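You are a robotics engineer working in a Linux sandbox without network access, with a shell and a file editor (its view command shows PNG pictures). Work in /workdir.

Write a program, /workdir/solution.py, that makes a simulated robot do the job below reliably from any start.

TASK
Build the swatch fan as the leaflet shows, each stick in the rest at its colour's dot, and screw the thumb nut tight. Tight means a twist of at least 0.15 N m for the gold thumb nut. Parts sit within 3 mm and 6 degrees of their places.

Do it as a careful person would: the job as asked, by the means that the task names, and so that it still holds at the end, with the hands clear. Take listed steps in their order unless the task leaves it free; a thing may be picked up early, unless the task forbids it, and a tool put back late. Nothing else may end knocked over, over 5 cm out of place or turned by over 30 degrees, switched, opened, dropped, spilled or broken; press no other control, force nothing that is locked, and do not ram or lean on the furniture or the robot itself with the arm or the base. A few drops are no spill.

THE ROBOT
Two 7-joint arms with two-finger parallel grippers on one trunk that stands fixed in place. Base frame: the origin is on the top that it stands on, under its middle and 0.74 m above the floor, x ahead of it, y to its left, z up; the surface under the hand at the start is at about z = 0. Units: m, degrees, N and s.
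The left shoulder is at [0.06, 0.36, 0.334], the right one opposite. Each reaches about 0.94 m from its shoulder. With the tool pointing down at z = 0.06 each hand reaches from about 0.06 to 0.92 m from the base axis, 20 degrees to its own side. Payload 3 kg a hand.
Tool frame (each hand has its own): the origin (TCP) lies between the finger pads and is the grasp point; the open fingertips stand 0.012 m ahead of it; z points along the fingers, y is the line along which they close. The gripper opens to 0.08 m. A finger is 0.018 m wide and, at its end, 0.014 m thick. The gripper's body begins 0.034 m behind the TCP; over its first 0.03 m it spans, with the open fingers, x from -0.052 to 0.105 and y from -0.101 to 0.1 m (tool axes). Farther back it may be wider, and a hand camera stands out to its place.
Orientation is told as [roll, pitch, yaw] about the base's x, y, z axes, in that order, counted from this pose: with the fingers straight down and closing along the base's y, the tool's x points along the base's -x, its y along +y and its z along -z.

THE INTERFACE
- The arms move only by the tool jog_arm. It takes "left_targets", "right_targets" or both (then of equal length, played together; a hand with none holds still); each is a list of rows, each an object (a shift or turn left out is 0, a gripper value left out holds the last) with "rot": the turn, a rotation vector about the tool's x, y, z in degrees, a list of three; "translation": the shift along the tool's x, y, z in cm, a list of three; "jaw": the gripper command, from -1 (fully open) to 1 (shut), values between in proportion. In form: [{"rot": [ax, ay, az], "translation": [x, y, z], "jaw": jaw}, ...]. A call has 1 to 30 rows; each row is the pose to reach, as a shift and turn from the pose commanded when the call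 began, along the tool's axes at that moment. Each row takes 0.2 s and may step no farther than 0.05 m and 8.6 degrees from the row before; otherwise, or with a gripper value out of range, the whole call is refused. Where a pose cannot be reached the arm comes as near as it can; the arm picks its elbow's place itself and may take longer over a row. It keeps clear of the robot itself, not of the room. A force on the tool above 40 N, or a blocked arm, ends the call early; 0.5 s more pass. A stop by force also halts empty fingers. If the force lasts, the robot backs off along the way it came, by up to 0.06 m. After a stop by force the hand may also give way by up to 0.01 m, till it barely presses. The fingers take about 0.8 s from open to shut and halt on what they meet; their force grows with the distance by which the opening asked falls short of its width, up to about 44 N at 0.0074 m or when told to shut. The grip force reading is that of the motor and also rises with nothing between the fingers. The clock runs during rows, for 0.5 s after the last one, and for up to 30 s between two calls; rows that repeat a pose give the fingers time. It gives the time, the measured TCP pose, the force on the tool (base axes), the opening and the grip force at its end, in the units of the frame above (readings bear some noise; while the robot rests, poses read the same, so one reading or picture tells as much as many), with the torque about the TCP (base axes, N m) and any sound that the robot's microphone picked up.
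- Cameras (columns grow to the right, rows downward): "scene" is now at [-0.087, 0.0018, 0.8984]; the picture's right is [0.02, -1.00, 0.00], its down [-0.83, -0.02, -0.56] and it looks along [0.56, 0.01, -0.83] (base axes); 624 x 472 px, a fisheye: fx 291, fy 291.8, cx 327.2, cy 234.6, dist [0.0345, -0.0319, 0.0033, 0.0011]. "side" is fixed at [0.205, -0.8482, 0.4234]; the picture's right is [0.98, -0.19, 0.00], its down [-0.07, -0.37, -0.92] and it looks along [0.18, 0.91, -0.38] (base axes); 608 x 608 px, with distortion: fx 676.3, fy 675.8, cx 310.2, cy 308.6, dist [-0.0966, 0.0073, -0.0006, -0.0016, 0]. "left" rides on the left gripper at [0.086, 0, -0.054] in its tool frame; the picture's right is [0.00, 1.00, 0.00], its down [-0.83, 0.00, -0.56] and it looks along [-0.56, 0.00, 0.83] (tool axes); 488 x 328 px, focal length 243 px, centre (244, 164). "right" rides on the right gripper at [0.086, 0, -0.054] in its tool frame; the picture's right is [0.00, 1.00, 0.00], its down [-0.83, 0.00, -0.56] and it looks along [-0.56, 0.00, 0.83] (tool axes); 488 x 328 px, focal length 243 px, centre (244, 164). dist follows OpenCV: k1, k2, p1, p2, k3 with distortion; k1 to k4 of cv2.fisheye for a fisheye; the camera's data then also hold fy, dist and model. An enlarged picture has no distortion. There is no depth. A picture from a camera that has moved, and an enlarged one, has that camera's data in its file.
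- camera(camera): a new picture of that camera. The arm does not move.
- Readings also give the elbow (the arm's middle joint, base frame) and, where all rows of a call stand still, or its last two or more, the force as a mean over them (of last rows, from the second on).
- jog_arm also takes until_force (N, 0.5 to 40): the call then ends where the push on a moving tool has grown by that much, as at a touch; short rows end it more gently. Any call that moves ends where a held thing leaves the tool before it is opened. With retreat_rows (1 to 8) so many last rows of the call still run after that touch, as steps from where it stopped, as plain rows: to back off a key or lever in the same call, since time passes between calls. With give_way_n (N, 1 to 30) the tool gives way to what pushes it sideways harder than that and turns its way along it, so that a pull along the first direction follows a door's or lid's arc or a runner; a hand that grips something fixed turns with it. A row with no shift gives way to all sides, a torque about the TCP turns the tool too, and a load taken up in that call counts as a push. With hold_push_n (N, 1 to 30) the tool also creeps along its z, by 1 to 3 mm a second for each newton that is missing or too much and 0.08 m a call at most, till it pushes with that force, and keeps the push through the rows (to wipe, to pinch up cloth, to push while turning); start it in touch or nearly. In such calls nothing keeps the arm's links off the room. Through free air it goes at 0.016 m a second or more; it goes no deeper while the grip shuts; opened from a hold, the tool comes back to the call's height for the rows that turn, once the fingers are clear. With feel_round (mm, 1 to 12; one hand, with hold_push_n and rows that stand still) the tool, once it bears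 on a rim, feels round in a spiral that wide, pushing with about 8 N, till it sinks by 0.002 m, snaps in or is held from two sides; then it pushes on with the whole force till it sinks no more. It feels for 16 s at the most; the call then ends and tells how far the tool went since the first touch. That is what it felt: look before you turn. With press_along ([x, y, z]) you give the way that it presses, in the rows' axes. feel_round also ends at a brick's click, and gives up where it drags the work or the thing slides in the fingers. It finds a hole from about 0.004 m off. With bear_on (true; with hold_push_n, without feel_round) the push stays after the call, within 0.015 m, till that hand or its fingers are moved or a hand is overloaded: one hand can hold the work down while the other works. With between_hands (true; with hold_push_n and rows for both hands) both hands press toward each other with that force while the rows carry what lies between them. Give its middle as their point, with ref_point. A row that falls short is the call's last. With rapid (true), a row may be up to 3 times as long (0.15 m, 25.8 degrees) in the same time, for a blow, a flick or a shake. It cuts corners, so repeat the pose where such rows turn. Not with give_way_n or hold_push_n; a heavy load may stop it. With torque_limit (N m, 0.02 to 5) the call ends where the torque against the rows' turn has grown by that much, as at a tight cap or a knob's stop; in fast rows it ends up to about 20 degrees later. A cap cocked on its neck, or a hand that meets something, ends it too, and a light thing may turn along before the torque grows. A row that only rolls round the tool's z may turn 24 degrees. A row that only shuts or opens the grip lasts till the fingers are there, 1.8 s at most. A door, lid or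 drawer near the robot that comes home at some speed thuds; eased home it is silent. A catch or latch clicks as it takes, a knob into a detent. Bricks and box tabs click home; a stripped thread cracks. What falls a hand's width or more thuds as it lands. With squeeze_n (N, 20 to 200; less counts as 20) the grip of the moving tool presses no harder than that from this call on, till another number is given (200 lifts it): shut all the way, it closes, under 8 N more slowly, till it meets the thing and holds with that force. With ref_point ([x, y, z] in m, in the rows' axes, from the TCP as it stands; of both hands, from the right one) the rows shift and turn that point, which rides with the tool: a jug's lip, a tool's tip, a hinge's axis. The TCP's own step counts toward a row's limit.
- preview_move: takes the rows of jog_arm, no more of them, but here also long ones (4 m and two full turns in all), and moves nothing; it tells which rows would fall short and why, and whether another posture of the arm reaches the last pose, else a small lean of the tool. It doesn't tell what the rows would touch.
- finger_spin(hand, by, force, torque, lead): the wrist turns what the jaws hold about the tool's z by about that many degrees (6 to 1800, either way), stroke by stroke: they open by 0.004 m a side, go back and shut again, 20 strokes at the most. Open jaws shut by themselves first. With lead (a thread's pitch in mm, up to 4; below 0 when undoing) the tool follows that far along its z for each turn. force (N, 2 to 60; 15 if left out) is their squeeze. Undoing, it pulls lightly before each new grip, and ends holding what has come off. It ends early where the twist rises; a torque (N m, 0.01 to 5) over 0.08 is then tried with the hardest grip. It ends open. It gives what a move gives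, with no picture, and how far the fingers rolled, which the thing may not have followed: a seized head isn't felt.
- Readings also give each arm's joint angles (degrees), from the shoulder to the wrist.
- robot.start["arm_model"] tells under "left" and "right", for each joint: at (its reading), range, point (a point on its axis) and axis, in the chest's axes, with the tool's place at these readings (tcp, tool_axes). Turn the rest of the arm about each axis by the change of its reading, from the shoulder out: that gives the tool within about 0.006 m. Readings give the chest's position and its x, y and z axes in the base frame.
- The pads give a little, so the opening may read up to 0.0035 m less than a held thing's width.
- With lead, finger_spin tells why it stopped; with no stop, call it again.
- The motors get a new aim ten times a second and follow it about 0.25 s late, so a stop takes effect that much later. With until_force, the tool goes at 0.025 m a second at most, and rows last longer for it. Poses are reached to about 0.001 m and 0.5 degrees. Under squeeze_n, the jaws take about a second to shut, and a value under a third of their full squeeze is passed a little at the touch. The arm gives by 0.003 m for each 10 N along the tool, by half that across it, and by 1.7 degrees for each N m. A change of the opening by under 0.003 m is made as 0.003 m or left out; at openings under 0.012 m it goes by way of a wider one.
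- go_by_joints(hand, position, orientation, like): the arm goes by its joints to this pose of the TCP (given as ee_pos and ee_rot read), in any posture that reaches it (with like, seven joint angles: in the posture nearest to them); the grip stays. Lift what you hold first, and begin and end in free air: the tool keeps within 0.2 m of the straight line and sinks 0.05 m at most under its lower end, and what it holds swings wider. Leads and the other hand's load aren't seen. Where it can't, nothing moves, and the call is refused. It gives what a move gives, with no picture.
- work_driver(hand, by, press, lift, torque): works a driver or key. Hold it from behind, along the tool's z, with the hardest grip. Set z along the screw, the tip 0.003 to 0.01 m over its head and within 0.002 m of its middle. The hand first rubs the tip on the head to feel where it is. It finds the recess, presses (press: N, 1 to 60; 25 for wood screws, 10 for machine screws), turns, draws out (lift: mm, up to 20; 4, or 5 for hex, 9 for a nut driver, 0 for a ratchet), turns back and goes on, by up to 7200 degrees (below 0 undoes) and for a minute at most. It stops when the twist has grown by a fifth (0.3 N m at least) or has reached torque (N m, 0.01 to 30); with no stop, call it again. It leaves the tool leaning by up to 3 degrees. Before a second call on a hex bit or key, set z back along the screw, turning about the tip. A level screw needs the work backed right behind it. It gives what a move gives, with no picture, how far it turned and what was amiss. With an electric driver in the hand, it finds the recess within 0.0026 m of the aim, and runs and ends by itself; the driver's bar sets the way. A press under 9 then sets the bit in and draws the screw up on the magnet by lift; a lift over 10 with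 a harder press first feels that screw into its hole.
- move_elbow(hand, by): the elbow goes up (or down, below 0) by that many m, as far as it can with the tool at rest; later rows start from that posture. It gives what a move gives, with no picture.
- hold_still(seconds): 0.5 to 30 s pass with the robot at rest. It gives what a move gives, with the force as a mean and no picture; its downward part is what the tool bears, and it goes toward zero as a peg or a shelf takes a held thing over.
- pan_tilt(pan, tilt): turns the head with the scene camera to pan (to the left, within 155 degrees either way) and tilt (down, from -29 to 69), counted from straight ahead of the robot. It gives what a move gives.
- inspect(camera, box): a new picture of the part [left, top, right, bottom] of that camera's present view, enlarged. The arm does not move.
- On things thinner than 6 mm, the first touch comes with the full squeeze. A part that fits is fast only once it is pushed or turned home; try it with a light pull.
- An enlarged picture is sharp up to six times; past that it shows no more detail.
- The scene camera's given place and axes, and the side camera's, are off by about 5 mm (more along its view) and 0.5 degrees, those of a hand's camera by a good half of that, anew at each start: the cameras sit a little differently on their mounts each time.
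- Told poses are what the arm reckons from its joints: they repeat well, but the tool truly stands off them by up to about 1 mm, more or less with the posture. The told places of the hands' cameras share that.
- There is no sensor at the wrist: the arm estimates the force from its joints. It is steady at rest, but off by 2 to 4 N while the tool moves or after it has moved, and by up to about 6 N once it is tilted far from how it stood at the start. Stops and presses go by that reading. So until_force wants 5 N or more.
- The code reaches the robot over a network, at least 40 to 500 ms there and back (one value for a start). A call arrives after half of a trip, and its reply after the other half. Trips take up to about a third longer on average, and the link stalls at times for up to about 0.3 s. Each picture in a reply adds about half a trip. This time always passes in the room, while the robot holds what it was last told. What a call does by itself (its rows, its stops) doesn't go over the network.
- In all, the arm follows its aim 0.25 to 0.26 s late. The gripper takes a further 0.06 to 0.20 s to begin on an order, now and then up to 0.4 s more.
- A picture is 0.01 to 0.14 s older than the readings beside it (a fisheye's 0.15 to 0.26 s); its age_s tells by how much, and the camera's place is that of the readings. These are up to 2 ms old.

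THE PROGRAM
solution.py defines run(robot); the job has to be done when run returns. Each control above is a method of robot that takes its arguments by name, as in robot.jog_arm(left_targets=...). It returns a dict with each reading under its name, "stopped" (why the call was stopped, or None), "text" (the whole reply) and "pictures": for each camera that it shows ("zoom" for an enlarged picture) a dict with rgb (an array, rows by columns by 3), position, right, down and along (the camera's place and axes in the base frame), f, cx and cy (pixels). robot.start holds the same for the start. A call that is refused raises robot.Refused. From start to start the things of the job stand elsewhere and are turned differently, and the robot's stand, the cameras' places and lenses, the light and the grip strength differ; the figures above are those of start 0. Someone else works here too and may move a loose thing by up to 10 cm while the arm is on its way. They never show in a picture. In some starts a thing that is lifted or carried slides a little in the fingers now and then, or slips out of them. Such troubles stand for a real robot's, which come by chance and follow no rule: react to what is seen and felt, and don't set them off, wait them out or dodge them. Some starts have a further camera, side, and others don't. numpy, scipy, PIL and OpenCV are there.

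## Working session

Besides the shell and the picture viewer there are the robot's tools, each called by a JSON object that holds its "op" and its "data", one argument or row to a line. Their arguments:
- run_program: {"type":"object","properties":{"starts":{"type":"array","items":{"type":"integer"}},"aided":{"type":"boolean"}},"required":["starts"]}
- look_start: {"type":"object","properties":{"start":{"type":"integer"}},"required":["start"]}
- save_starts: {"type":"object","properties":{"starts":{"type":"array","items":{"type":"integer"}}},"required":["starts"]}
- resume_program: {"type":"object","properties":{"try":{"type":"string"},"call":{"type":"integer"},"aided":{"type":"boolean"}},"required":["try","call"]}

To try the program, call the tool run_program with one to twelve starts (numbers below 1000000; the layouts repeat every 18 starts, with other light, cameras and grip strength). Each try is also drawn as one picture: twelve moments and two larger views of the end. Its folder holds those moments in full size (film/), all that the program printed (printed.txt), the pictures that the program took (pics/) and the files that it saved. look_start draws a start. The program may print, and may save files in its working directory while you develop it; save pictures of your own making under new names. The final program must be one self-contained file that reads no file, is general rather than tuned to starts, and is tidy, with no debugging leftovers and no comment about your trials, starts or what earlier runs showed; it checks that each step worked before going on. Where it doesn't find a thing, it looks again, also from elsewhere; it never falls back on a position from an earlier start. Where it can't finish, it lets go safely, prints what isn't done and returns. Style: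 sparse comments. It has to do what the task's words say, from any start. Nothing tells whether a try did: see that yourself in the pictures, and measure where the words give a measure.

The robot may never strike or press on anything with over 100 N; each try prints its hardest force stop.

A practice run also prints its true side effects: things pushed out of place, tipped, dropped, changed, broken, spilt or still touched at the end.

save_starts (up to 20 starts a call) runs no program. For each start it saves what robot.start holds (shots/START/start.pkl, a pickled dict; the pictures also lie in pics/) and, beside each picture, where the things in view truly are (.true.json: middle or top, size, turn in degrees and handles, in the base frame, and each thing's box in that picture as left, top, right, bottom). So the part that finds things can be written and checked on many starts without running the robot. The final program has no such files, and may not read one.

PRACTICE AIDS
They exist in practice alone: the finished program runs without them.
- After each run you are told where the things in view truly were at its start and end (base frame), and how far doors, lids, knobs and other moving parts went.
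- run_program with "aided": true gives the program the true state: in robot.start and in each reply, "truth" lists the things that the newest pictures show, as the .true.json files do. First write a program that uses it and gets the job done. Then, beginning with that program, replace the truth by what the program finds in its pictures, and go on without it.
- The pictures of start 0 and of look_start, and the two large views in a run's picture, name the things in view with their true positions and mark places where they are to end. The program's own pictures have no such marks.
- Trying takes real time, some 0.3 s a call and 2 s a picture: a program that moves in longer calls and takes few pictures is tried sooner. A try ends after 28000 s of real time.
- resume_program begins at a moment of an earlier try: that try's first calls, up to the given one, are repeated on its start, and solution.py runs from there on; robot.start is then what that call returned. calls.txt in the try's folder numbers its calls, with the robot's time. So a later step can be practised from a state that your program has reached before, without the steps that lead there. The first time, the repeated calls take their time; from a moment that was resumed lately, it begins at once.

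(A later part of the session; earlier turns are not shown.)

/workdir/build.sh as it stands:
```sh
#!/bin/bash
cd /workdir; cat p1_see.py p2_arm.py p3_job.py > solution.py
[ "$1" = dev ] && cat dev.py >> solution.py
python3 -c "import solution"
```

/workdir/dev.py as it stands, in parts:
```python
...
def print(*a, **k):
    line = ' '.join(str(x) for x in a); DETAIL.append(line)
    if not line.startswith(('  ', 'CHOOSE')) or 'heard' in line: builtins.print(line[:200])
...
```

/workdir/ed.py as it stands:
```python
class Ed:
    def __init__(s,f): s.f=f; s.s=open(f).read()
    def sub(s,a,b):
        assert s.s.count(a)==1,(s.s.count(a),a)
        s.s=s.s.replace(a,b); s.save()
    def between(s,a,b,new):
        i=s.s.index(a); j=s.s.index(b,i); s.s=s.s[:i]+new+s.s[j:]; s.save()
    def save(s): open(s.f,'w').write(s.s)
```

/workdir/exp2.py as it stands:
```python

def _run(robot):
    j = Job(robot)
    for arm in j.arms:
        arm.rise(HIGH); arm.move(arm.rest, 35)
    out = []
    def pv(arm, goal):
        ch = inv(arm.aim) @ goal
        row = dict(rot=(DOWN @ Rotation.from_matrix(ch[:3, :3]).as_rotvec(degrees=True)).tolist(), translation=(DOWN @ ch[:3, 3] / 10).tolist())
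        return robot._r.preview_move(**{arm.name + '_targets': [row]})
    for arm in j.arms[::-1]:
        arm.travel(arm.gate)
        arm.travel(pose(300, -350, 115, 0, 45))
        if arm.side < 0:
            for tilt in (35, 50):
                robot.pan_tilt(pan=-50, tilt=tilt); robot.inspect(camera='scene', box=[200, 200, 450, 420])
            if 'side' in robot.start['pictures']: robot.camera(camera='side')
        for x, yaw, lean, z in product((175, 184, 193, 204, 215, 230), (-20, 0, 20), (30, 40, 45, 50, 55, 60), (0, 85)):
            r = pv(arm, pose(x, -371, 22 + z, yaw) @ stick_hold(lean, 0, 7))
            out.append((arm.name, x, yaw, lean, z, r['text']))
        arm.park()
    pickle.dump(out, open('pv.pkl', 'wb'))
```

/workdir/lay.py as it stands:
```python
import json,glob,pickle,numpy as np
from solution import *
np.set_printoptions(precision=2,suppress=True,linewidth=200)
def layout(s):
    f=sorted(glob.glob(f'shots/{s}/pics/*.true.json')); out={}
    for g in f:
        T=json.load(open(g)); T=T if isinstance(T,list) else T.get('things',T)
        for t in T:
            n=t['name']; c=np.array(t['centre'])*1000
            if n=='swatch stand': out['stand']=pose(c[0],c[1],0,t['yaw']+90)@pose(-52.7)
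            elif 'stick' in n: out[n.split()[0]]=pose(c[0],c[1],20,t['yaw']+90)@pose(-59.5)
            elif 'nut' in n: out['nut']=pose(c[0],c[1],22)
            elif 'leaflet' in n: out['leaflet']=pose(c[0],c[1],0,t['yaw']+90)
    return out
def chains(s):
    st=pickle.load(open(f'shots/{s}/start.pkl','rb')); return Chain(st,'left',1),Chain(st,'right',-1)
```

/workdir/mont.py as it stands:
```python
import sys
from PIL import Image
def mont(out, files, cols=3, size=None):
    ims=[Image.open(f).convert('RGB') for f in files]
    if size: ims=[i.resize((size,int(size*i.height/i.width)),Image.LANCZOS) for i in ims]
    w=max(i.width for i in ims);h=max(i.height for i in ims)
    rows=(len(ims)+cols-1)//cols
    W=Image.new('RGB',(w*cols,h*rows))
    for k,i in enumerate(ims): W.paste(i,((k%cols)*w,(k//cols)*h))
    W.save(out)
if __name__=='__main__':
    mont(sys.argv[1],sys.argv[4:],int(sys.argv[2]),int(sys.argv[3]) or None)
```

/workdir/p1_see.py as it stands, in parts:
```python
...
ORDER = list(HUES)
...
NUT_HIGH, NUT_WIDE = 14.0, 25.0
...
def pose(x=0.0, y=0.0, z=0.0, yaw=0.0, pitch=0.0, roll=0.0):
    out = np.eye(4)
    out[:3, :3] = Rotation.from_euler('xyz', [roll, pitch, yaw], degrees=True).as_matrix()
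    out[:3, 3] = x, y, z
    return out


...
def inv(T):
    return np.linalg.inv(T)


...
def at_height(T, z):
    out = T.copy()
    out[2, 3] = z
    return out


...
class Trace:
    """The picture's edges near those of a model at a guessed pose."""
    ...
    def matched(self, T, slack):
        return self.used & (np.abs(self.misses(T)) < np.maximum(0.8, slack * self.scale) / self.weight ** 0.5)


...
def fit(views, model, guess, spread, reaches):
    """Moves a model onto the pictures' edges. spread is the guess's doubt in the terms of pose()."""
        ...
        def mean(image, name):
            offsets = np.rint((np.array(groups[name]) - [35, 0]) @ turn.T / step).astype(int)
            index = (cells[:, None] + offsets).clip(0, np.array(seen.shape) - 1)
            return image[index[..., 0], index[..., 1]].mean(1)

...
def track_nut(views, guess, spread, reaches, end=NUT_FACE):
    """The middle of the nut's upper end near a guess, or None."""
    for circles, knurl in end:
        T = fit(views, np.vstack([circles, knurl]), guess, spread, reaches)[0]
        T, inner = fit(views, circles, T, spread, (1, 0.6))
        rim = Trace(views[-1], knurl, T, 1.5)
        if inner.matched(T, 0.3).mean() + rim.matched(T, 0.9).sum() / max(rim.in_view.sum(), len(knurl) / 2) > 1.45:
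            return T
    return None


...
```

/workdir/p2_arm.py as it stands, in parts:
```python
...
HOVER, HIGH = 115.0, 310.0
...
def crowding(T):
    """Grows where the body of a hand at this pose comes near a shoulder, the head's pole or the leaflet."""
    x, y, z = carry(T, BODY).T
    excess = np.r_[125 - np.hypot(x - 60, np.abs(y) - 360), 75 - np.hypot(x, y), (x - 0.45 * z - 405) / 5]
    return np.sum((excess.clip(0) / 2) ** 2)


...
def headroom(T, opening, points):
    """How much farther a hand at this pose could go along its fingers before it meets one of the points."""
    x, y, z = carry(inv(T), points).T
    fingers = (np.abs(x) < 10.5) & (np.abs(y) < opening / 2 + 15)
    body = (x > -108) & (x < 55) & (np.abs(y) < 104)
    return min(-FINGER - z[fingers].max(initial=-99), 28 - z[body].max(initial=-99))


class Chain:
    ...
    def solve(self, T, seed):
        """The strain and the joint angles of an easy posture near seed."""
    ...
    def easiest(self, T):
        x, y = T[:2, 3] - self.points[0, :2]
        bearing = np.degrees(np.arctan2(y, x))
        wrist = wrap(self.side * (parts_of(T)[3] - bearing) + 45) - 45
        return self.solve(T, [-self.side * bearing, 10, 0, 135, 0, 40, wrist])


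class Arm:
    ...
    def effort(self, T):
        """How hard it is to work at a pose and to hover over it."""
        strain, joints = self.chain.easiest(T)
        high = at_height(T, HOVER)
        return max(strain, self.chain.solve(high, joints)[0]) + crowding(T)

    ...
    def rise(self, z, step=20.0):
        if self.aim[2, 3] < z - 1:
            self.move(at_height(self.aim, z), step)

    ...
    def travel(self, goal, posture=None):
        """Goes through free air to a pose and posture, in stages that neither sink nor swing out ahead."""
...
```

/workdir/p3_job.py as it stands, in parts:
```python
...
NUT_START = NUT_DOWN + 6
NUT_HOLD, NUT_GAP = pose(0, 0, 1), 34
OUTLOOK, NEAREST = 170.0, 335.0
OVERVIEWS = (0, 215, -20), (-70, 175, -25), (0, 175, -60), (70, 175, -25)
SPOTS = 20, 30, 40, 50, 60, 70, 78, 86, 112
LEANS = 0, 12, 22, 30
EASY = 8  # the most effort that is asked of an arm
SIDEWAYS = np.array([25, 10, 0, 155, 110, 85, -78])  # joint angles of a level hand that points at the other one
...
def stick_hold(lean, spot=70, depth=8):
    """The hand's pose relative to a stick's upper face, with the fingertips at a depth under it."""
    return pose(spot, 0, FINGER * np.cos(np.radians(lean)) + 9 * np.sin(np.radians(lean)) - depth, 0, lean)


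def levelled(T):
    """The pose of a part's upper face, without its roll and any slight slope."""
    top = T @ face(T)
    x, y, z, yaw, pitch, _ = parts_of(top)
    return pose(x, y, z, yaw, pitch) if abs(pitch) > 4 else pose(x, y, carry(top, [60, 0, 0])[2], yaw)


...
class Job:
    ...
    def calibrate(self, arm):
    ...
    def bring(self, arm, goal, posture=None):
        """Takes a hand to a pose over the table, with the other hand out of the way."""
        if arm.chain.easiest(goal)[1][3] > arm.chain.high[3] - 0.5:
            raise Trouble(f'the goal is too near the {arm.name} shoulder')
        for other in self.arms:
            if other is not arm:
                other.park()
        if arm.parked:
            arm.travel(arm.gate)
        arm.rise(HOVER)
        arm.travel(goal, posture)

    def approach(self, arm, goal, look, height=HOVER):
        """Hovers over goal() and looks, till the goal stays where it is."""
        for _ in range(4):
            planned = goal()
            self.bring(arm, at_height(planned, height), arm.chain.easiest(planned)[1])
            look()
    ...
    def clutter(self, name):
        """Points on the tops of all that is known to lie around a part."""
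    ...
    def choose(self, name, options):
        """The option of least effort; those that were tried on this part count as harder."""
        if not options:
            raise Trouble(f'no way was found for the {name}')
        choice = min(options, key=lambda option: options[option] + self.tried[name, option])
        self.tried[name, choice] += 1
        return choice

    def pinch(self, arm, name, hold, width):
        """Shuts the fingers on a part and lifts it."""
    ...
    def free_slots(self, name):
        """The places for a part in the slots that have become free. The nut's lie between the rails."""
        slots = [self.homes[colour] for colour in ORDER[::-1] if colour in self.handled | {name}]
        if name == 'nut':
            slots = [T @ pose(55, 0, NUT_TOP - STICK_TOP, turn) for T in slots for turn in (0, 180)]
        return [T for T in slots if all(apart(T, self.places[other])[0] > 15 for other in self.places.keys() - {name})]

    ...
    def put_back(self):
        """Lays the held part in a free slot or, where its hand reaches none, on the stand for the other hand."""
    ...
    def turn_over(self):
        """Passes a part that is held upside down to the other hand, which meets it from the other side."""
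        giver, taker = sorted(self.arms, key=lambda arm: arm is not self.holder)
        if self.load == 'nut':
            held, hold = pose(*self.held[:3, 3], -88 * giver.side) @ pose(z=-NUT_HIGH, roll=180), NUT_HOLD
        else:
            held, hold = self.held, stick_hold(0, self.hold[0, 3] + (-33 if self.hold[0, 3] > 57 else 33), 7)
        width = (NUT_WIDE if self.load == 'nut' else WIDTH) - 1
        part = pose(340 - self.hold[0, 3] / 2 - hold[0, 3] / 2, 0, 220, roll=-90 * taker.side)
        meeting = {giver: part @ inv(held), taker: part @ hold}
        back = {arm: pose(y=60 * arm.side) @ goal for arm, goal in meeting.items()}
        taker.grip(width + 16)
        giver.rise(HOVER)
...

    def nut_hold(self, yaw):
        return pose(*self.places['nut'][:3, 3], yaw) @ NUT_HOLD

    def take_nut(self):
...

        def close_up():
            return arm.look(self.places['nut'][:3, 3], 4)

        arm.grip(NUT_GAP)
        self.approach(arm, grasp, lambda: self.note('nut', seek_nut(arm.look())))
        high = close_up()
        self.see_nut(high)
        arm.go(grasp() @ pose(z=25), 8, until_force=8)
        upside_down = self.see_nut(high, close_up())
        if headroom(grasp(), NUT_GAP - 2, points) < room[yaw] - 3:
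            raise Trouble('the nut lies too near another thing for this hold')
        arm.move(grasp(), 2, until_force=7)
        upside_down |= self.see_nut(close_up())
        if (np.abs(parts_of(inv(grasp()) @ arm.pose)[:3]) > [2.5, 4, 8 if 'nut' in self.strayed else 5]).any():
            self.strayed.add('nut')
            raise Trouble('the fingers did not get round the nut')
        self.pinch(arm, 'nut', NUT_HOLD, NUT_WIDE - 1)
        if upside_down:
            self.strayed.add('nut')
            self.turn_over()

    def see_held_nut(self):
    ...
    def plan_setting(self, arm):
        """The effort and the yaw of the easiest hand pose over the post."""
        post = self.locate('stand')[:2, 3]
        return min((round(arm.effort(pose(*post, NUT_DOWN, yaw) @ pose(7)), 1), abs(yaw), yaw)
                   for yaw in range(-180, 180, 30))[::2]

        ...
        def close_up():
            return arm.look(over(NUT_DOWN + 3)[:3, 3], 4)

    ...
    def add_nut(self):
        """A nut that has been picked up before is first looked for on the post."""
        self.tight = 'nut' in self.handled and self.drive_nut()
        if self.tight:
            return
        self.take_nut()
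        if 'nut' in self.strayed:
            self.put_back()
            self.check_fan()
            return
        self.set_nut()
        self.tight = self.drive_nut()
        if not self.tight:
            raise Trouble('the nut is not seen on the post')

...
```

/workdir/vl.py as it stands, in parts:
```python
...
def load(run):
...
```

```bash
cd /workdir && cat > e.py <<'E'
from ed import Ed
e=Ed('p1_see.py')
e.sub("""        T, inner = fit(views, circles, T, spread, (1, 0.6))
        rim = Trace(views[-1], knurl, T, 1.5)
        if inner.matched(T, 0.3).mean() + rim.matched(T, 0.9).sum() / max(rim.in_view.sum(), len(knurl) / 2) > 1.45:
""","""        T = fit(views, circles, T, spread, (1, 0.6))[0]
        last, inner = fit(views[-1:], circles, T, spread, (1, 0.6))
        rim = Trace(views[-1], knurl, last, 1.5)
        share = rim.matched(last, 0.9).sum() / max(rim.in_view.sum(), len(knurl) / 2)
        if share + inner.matched(last, 0.3).mean() > 1.45:
""")
E
python3 e.py; tail -12 runs/045_start122/detail.txt | cut -c1-200; sed -i 's/for arm in j.arms\[::-1\]:/for arm in j.arms[1:]:/' exp2.py; ./build.sh dev; cat exp2.py >> solution.py; ls runs/045_start122/pics | tail
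```

```text
Traceback (most recent call last):
  File "solution.py", line 1510, in run
    try: _run(SPY)
         ~~~~^^^^^
  File "solution.py", line 1527, in _run
    arm.travel(pose(300, -350, 115, 0, 45))
    ~~~~~~~~~~^^^^^^^^^^^^^^^^^^^^^^^^^^^^^
  File "solution.py", line 617, in travel
    raise Trouble(f'the {self.name} arm did not get to its goal')
<run_path>.Trouble: the left arm did not get to its goal

END t 162.9 calls 26
002_right.json
002_right.png
003_left.json
003_left.png
004_right.json
004_right.png
017_zoom.json
017_zoom.png
019_zoom.json
019_zoom.png
```

{"op": "resume_program", "data": {
  "try": "043_start122",
  "call": 2
}}

```text
start 122: the program ran to its end; ended at 152 s after 234 calls; force stops 0; side effects: none; picture: runs/046_start122/film.png
truly, at the start (base frame, m): swatch stand middle [0.274, -0.047, 0.028], turned -98.0 degrees; purple display stick middle [0.249, 0.21, 0.019], turned -98.0 degrees; blue display stick middle [0.241, -0.292, 0.019], turned -86.0 degrees; teal display stick middle [0.245, -0.334, 0.019], turned -86.0 degrees; green display stick middle [0.261, 0.293, 0.019], turned -98.0 degrees; yellow display stick middle [0.243, 0.168, 0.019], turned -98.0 degrees; orange display stick middle [0.238, -0.25, 0.019], turned -86.0 degrees; red display stick middle [0.255, 0.251, 0.019], turned -98.0 degrees; gold thumb nut middle [0.244, -0.376, 0.015], turned 94.0 degrees; swatch fan leaflet middle [0.54, -0.098, 0.133], turned -80.0 degrees; parts board middle [0.244, -0.313, 0.009], turned -86.0 degrees
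truly, at the end (base frame, m): swatch stand middle [0.274, -0.047, 0.028], turned -98.0 degrees; purple display stick middle [0.249, 0.21, 0.019], turned -98.0 degrees; blue display stick middle [0.241, -0.292, 0.019], turned -86.0 degrees; teal display stick middle [0.245, -0.334, 0.019], turned -86.0 degrees; green display stick middle [0.261, 0.293, 0.019], turned -98.0 degrees; yellow display stick middle [0.243, 0.168, 0.019], turned -98.0 degrees; orange display stick middle [0.238, -0.25, 0.019], turned -86.0 degrees; red display stick middle [0.255, 0.251, 0.019], turned -98.0 degrees; gold thumb nut middle [0.244, -0.376, 0.015], turned 94.0 degrees; swatch fan leaflet middle [0.54, -0.098, 0.133], turned -80.0 degrees; purple towel middle [0.318, 0.464, 0.023], its own corners [[0.24, 0.528, 0.003], [0.312, 0.411, 0.002], [0.429, 0.407, 0.003], [0.284, 0.546, 0.011]], 25% lying open
END t 151.3 calls 18
```

```bash
cd /workdir && ./build.sh && python3 - <<'E'
import pickle,re
from lay import *
O=pickle.load(open('runs/046_start122/pv.pkl','rb'))
def code(t):
    if 'fall short' not in t: return 'OK'
    if 'no clear' in t or 'no posture' in t: return ' b' if 'body' in t else ' j'
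    return 'ok'
c=chains(14)[1]
for x in (175, 184, 193, 204, 215, 230):
    print('x',x,'r',x-60)
    for lean in (30,40,45,50,55,60):
        T=pose(x,-371,22,0)@stick_hold(lean,0,7); s,q=c.easiest(T)
        print(f'{lean:6d}',' | '.join(' '.join(code(o[5]) for o in O if o[1]==x and o[3]==lean and o[2]==yaw) for yaw in (-20,0,20)),'  strain',round(s,1),round(c.solve(at_height(T,115),q)[0],1),q.round(),'crowd',round(crowding(T),1))
E
python3 mont.py a.png 2 700 runs/045_start122/pics/017_zoom.png runs/045_start122/pics/019_zoom.png
```

```text
x 175 r 115
    30  j  b |  j  b |  j  j   strain 126.0 273.8 [-97.  34.  62. 174. -69.  49.  41.] crowd 1053.6
    40  b OK |  b  b |  b  j   strain 18.0 35.8 [-59.  15.  44. 174. -30.  40.  18.] crowd 499.1
    45  b  j |  b OK |  b  j   strain 8.1 32.0 [ -9.  12.   4. 172.  -6.  41.   2.] crowd 290.4
    50  b OK |  b OK |  b  b   strain 4.0 9.0 [ -6.  15.   3. 169.  -5.  46.   1.] crowd 135.4
    55 OK OK | OK OK |  b  b   strain 1.3 4.9 [ -4.  18.   1. 165.  -3.  51.   1.] crowd 38.1
    60 OK OK | OK OK |  b  b   strain 0.1 2.1 [ -2.  22.  -0. 162.  -2.  56.   0.] crowd 0.5
x 184 r 124
    30  j  b |  j  b |  j  b   strain 87.5 210.7 [-93.  29.  62. 174. -64.  45.  38.] crowd 785.4
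    40  b OK |  b OK |  b  b   strain 11.5 21.6 [-30.  10.  22. 174. -14.  37.   7.] crowd 319.7
    45  b OK |  b OK |  b  j   strain 6.2 13.2 [ -7.  12.   3. 171.  -5.  42.   1.] crowd 158.0
    50  b OK | OK OK |  b  b   strain 2.7 6.8 [ -5.  15.   2. 168.  -4.  47.   1.] crowd 51.3
    55 OK OK | OK OK |  b  b   strain 0.6 3.3 [ -3.  19.   0. 164.  -3.  52.   0.] crowd 2.9
    60 OK OK | OK OK |  b  b   strain 0.0 1.1 [ -2.  22.  -0. 161.  -2.  57.  -0.] crowd 0.0
x 193 r 133
    30  j  j |  j  j |  j  j   strain 58.7 177.5 [-89.  25.  61. 174. -57.  41.  35.] crowd 555.8
    40  b OK |  b OK |  b OK   strain 9.0 33.0 [ -7.  10.   3. 173.  -5.  38.   1.] crowd 179.8
    45 OK OK | OK OK | OK OK   strain 4.6 9.1 [ -6.  12.   2. 170.  -4.  43.   1.] crowd 65.5
    50 OK OK | OK OK | OK OK   strain 1.6 4.9 [ -3.  16.   1. 166.  -3.  48.   0.] crowd 7.2
    55 OK OK | OK OK | OK OK   strain 0.2 2.0 [ -3.  19.   0. 163.  -3.  53.   0.] crowd 0.0
    60 OK OK | OK OK | OK OK   strain 0.0 0.4 [ -2.  22.  -0. 159.  -2.  58.  -0.] crowd 0.0
x 204 r 144
    30  j  b |  j  b |  j  j   strain 34.1 153.7 [-81.  19.  59. 174. -47.  37.  29.] crowd 328.5
    40 OK OK | OK OK | OK OK   strain 6.5 11.8 [ -5.  10.   2. 171.  -4.  39.   1.] crowd 63.1
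    45 OK OK | OK OK | OK OK   strain 2.9 6.4 [ -4.  13.   1. 168.  -3.  44.   0.] crowd 6.9
    50 OK OK | OK OK | OK OK   strain 0.7 3.0 [ -4.  16.   1. 164.  -3.  50.   0.] crowd 0.0
    55 OK OK | OK OK | OK OK   strain 0.0 0.9 [ -4.  19.   1. 161.  -3.  55.   0.] crowd 0.0
    60 OK OK | OK OK | OK OK   strain 0.0 0.0 [ -2.  23.  -0. 157.  -2.  60.  -0.] crowd 0.0
x 215 r 155
    30  j OK |  j  j |  j  j   strain 18.7 100.0 [-69.  14.  52. 174. -35.  33.  21.] crowd 160.3
    40 OK OK | OK OK | OK OK   strain 4.5 8.2 [ -5.  11.   2. 169.  -4.  40.   1.] crowd 6.1
    45 OK OK | OK OK | OK OK   strain 1.6 4.2 [ -3.  14.   1. 166.  -3.  45.   0.] crowd 0.0
    50 OK OK | OK OK | OK OK   strain 0.2 1.6 [ -2.  17.  -0. 163.  -2.  51.  -0.] crowd 0.0
    55 OK OK | OK OK | OK OK   strain 0.0 0.2 [ -2.  20.  -0. 159.  -2.  56.  -0.] crowd 0.0
    60 OK OK | OK OK | OK OK   strain 0.0 0.0 [ -2.  23.  -0. 156.  -2.  61.  -0.] crowd 0.0
x 230 r 170
    30 OK OK | OK OK | OK OK   strain 10.2 33.7 [ -6.   7.   3. 174.  -4.  29.   1.] crowd 27.1
    40 OK OK | OK OK | OK OK   strain 2.3 4.9 [ -4.  12.   1. 167.  -3.  41.   0.] crowd 0.0
    45 OK OK | OK OK | OK OK   strain 0.4 1.9 [ -3.  14.   0. 164.  -2.  47.  -0.] crowd 0.0
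    50 OK OK | OK OK | OK OK   strain 0.0 0.4 [ -2.  18.  -0. 160.  -2.  52.  -0.] crowd 0.0
    55 OK OK | OK OK | OK OK   strain 0.0 0.0 [ -2.  21.  -0. 157.  -2.  58.  -0.] crowd 0.0
    60 OK OK | OK OK | OK OK   strain 0.0 0.0 [ -2.  24.  -0. 153.  -2.  63.  -0.] crowd 0.0
```

View /workdir/a.png

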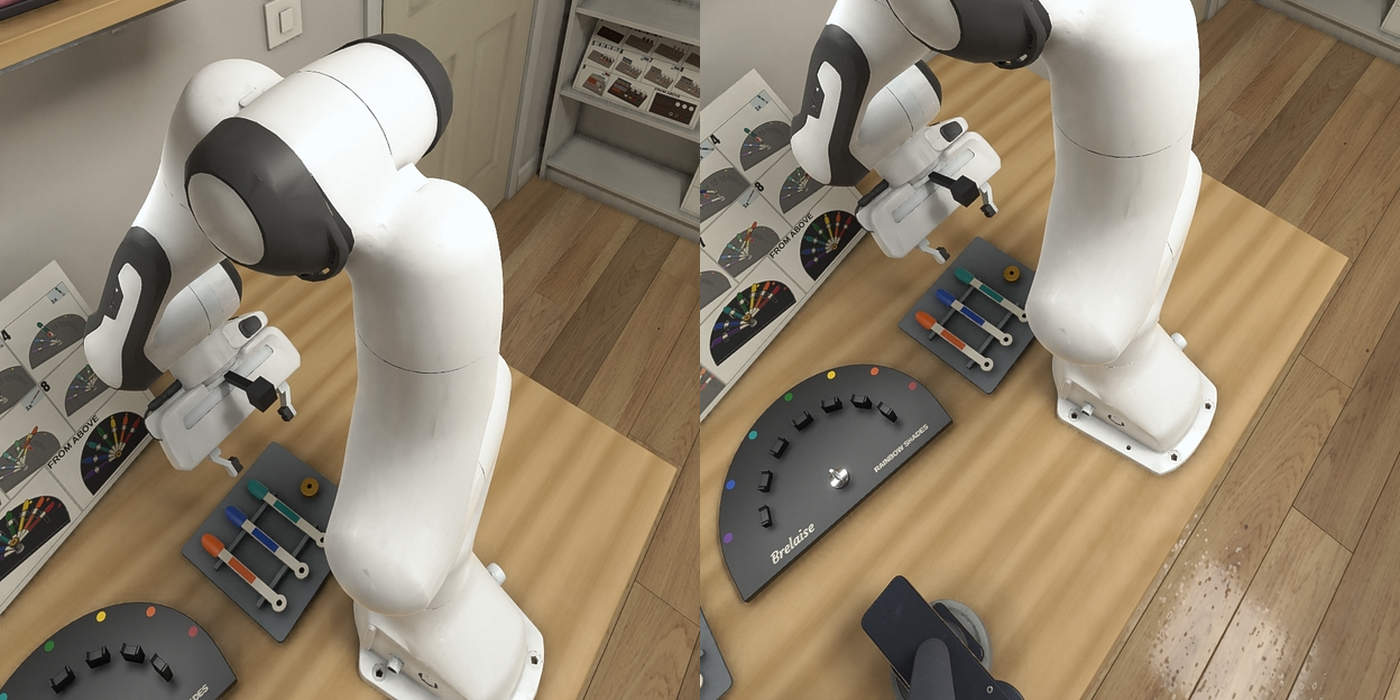

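```bash
cd /workdir && cat > e.py <<'E'
from ed import Ed
e=Ed('p3_job.py')
e.sub("NUT_HOLD, NUT_GAP = pose(0, 0, 1), 34\n","NUT_GAP = 34\n")
e.sub("LEANS = 0, 12, 22, 30\n","LEANS, STEEP_LEANS = (0, 12, 22, 30), (40, 48, 55)\n")
e.sub("def levelled(T):",'''def nut_hold(lean=0):
    return stick_hold(lean, lean / 15, 11 - lean / 9)


def levelled(T):''')
e.sub("pose(z=-NUT_HIGH, roll=180), NUT_HOLD","pose(z=-NUT_HIGH, roll=180), nut_hold()")
e.between("    def nut_hold(self, yaw):","        def close_up():",'''    def nut_grasp(self, yaw, lean=0):
        return pose(*self.places['nut'][:3, 3], yaw) @ nut_hold(lean)

    def plan_nut(self, points):
        """The efforts of the holds on the nut. Close to a shoulder, only a steeply leaning hand gets at it."""
        def squeeze(*way):
            return max(-headroom(self.nut_grasp(*way), NUT_GAP + 2, points), 0)

        roomiest = sorted(range(0, 360, 10), key=lambda yaw: (squeeze(yaw), yaw % 30))[:12]
        options = {}
        for arm in self.arms:
            x, y = self.places['nut'][:2, 3] - arm.chain.points[0, :2]
            outward = round(np.degrees(np.arctan2(y, x)), -1) + np.array([-20, 0, 20])
            setting = min(self.plan_setting(arm)[0], EASY)
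            for way in [*product(roomiest, [0]), *product(outward, STEEP_LEANS)]:
                T = self.nut_grasp(*way)
                way_in = crowding(pose(y=60 * arm.side) @ T)
                options[(arm, *way)] = arm.effort(T) + way_in + 3 * squeeze(*way) + (way[1] / 8 or setting)
        return options

    def take_nut(self):
        """Picks up the nut. Tells whether it is held so that it can go straight on the post."""
        points = self.clutter('nut')
        arm, yaw, lean = self.choose('nut', self.plan_nut(points))
        room = min(headroom(self.nut_grasp(yaw, lean), NUT_GAP + 2, points), 0)
        self.calibrate(arm)

        def grasp():
            return self.nut_grasp(yaw, lean)

''')
e.sub("< room[yaw] - 3:","< room - 3:")
e.sub("""        self.pinch(arm, 'nut', NUT_HOLD, NUT_WIDE - 1)
        if upside_down:
            self.strayed.add('nut')
            self.turn_over()
""","""        self.pinch(arm, 'nut', nut_hold(lean), NUT_WIDE - 1)
        if upside_down and not lean:
            self.turn_over()
        return not (lean or upside_down or 'nut' in self.strayed or self.plan_setting(arm)[0] > EASY)
""")
e.sub("""        self.take_nut()
        if 'nut' in self.strayed:
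            self.put_back()
""","""        if not self.take_nut():
            self.put_back()
""")
e.sub("""        arm.rise(HOVER)
        arm.travel(goal, posture)
""","""        arm.rise(HOVER)
        try:
            arm.travel(goal, posture)
        except Trouble:
            if not arm.stopped:
                arm.travel(arm.gate)
            raise
""")
e.sub("key=lambda option: options[option] + self.tried[name, option])","key=lambda option: (options[option] + 2) * (1 + self.tried[name, option] / 2))")
E
python3 e.py && ./build.sh && grep -n "NUT_HOLD" p3_job.py dev.py drops.py; cat > an48.py <<'E'
from lay import *
import time
class R:
    Refused=KeyError
    def __init__(s,st): s.start=st
    def camera(s,camera): return {'pictures':s.start['pictures']}
def job(s,seated=7):
    st=pickle.load(open(f'shots/{s}/start.pkl','rb')); st.setdefault('stopped',None)
    j=Job(R(st)); L=layout(s); L.pop('leaflet',None)
    j.places=dict(L); j.homes={k:T for k,T in L.items() if k!='stand'}; j.seated=seated; j.handled=set(ORDER[:seated])
    return j,L
if __name__=='__main__':
  for s in (14,10,6,11,3,0,1):
    j,L=job(s); lane=L['teal'][:3,0]
    for d in (0,-20,-35,-50,-65,-80):
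        j.places['nut']=pose(*d*lane)@L['nut']
        if (inv(L['teal'])@j.places['nut'])[0,3]<-18: continue
        t=time.time(); o=j.plan_nut(j.clutter('nut')); t=time.time()-t
        best=sorted(o,key=o.get)[:4]
        k=best[0]; hold=nut_hold(k[2])
        print(s,d,'r',round(np.hypot(*(j.places['nut'][:2,3]-[60,-360]))),[(k[0].name[0],int(k[1]),k[2],round(float(o[k]),1)) for k in best],round(t,1),'s', 'slots',[round(float(k[0].effort(T@hold)),1) for T in j.free_slots('nut')][::2] if k[2] else '')
E
python3 an48.py
```

```text
14 0 r 185 [('l', 210, 0, 0.5), ('l', 180, 0, 0.5), ('l', 150, 0, 0.6), ('r', 0, 48, 6.0)] 2.6 s slots 
14 -20 r 165 [('r', -10, 48, 7.0), ('r', -30, 48, 7.7), ('r', -10, 40, 10.4), ('r', -30, 40, 11.8)] 2.6 s slots [0.7, 0.1, 0.8, 0.7, 0.1, 0.0, 0.8]
14 -35 r 150 [('r', -30, 48, 9.7), ('r', -30, 40, 19.9), ('r', -10, 48, 27.6), ('r', -10, 40, 27.9)] 2.7 s slots [0.7, 0.1, 0.8, 0.7, 0.1, 0.0, 0.8]
14 -50 r 136 [('r', 10, 48, 15.3), ('r', -30, 48, 24.2), ('r', 10, 55, 37.9), ('r', -30, 55, 38.3)] 2.9 s slots [0.7, 0.1, 0.8, 0.7, 0.1, 0.0, 0.8]
14 -65 r 121 [('r', 10, 55, 43.0), ('r', -30, 55, 68.1), ('r', -10, 55, 89.2), ('r', 10, 48, 97.7)] 2.9 s slots [0.9, 0.1, 0.9, 0.8, 0.0, 0.0, 0.9]
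10 0 r 174 [('l', 160, 0, 0.0), ('l', 240, 0, 2.3), ('l', 150, 0, 4.8), ('l', 330, 0, 8.9)] 2.7 s slots 
10 -20 r 155 [('r', 10, 48, 8.1), ('r', 30, 40, 15.0), ('r', 10, 40, 19.0), ('r', -10, 40, 34.2)] 2.5 s slots [0.6, 0.3, 0.7, 0.6, 0.1, 0.3, 0.7]
10 -35 r 141 [('r', 0, 48, 13.7), ('r', 0, 55, 37.4), ('r', 20, 48, 46.9), ('r', 40, 48, 47.4)] 2.6 s slots [0.6, 0.3, 0.7, 0.6, 0.1, 0.3, 0.7]
10 -50 r 127 [('r', 0, 55, 41.0), ('r', 20, 55, 87.1), ('r', 40, 55, 87.2), ('r', 40, 48, 126.0)] 2.7 s slots [0.8, 0.2, 0.8, 0.7, 0.1, 0.1, 0.8]
6 0 r 208 [('l', 150, 0, 0.1), ('l', 180, 0, 0.1), ('l', 240, 0, 0.1), ('l', 210, 0, 0.1)] 2.5 s slots 
6 -20 r 188 [('l', 150, 0, 0.1), ('l', 240, 0, 0.1), ('l', 160, 0, 0.1), ('l', 330, 0, 0.1)] 2.6 s slots 
6 -35 r 174 [('l', 210, 0, 0.1), ('l', 240, 0, 5.9), ('r', 30, 40, 10.7), ('r', -10, 40, 14.4)] 2.4 s slots 
6 -50 r 160 [('r', 10, 48, 7.5), ('r', 10, 40, 11.6), ('r', -10, 40, 13.2), ('r', 30, 40, 13.8)] 2.4 s slots [0.7, 0.2, 0.7, 0.6, 0.1, 0.2, 0.7]
6 -65 r 145 [('r', 0, 48, 9.9), ('r', 0, 55, 37.0), ('r', 40, 40, 37.6), ('r', 40, 48, 45.3)] 2.4 s slots [0.7, 0.2, 0.7, 0.6, 0.1, 0.2, 0.7]
11 0 r 207 [('l', 210, 0, 0.0), ('l', 130, 0, 0.0), ('l', 240, 0, 0.0), ('l', 120, 0, 5.3)] 2.5 s slots 
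11 -20 r 187 [('l', 210, 0, 0.2), ('l', 180, 0, 0.2), ('r', 0, 48, 6.0), ('r', 0, 40, 6.9)] 2.6 s slots 
11 -35 r 172 [('l', 210, 0, 1.5), ('l', 150, 0, 1.5), ('l', 180, 0, 6.3), ('r', 0, 48, 6.5)] 2.7 s slots 
3 0 r 216 [('l', 130, 0, 0.0), ('l', 160, 0, 0.0), ('l', 300, 0, 0.0), ('l', 150, 0, 0.0)] 3.0 s slots 
3 -20 r 196 [('l', 150, 0, 0.1), ('l', 310, 0, 3.8), ('l', 130, 0, 3.8), ('r', -10, 40, 6.0)] 2.8 s slots 
3 -35 r 181 [('l', 220, 0, 1.2), ('l', 210, 0, 1.2), ('r', 10, 48, 6.2), ('r', 10, 40, 8.1)] 2.6 s slots 
3 -50 r 166 [('r', 10, 48, 7.3), ('l', 210, 0, 8.6), ('r', -10, 40, 10.2), ('r', 10, 40, 10.9)] 2.7 s slots [0.5, 0.1, 0.5, 0.5, 0.0, 0.0, 0.5]
3 -65 r 152 [('r', -10, 48, 8.6), ('r', 10, 40, 18.5), ('r', -30, 40, 19.0), ('r', 10, 48, 21.0)] 3.0 s slots [0.5, 0.1, 0.5, 0.5, 0.0, 0.0, 0.5]
0 0 r 231 [('l', 330, 0, 0.0), ('l', 270, 0, 0.0), ('l', 120, 0, 0.0), ('l', 300, 0, 0.0)] 3.0 s slots 
0 -20 r 211 [('l', 330, 0, 0.0), ('l', 150, 0, 0.0), ('l', 240, 0, 0.0), ('l', 130, 0, 0.0)] 2.9 s slots 
0 -35 r 196 [('l', 210, 0, 0.0), ('r', -20, 40, 6.3), ('l', 130, 0, 6.4), ('r', 20, 40, 6.5)] 2.9 s slots 
0 -50 r 181 [('l', 180, 0, 0.4), ('l', 210, 0, 0.4), ('r', 0, 48, 6.1), ('r', 0, 40, 7.7)] 2.7 s slots 
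0 -65 r 166 [('l', 210, 0, 1.9), ('r', 0, 48, 6.9), ('l', 150, 0, 8.3), ('r', 0, 40, 10.2)] 2.6 s slots 
1 0 r 247 [('l', 120, 0, 0.0), ('l', 300, 0, 0.0), ('l', 330, 0, 0.0), ('l', 270, 0, 0.0)] 2.9 s slots 
1 -20 r 228 [('l', 150, 0, 0.0), ('l', 120, 0, 0.0), ('l', 160, 0, 0.0), ('l', 180, 0, 0.0)] 2.9 s slots 
1 -35 r 214 [('l', 220, 0, 0.0), ('l', 250, 0, 0.0), ('l', 240, 0, 0.0), ('l', 270, 0, 0.0)] 2.9 s slots 
1 -50 r 200 [('l', 210, 0, 0.0), ('l', 240, 0, 0.0), ('l', 180, 0, 0.0), ('r', 20, 40, 5.7)] 2.8 s slots 
1 -65 r 186 [('l', 210, 0, 0.0), ('l', 240, 0, 0.0), ('l', 180, 0, 0.0), ('r', 10, 48, 6.1)] 3.0 s slots 
```

```bash
cd /workdir && ls && wc -l p1_see.py p2_arm.py p3_job.py dev.py
```

```text
a.png
an1.py
an10.py
an11.py
an12.py
an13.py
an14.py
an15.py
an16.py
an17.py
an18.py
an19.py
an2.py
an20.py
an21.py
an22.py
an23.py
an24.py
an25.py
an26.py
an27.py
an28.py
an28.txt
an29.py
an3.py
an30.py
an31.py
an32.py
an33.py
an34.py
an35.py
an36.py
an37.py
an38.py
an39.py
an4.py
an40.py
an41.py
an42.py
an43.py
an44.py
an45.py
an46.py
an47.py
an48.py
an5.py
an6.py
an7.py
an8.py
an9.py
b.png
ba.pkl
ba2.pkl
brief.sh
build.sh
det.sh
dev.py
drops.py
e.pkl
e.py
ed.py
ed1.py
errs.py
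exp1.py
exp2.py
kin.py
kin_core.py
lay.py
lib0.py
m0.png
m1.png
m2.png
mkresume.py
mont.py
nutdiag.pkl
nutdrops.py
nutviews.pkl
p1_see.py
p1_v21.bak
p1_v23.bak
p1_v29.bak
p1_v35.bak
p1_v40.bak
p2_arm.py
p2_v21.bak
p2_v23.bak
p2_v29.bak
p2_v35.bak
p2_v40.bak
p3_job.py
p3_proto.py
p3_v21.bak
p3_v23.bak
p3_v29.bak
p3_v35.bak
p3_v40.bak
pics
runs
sheet.py
shots
solution.py
solution_v40.bak
start0
t1.py
t2.py
vl.py
  443 p1_see.py
  199 p2_arm.py
  828 p3_job.py
   69 dev.py
 1539 total
```

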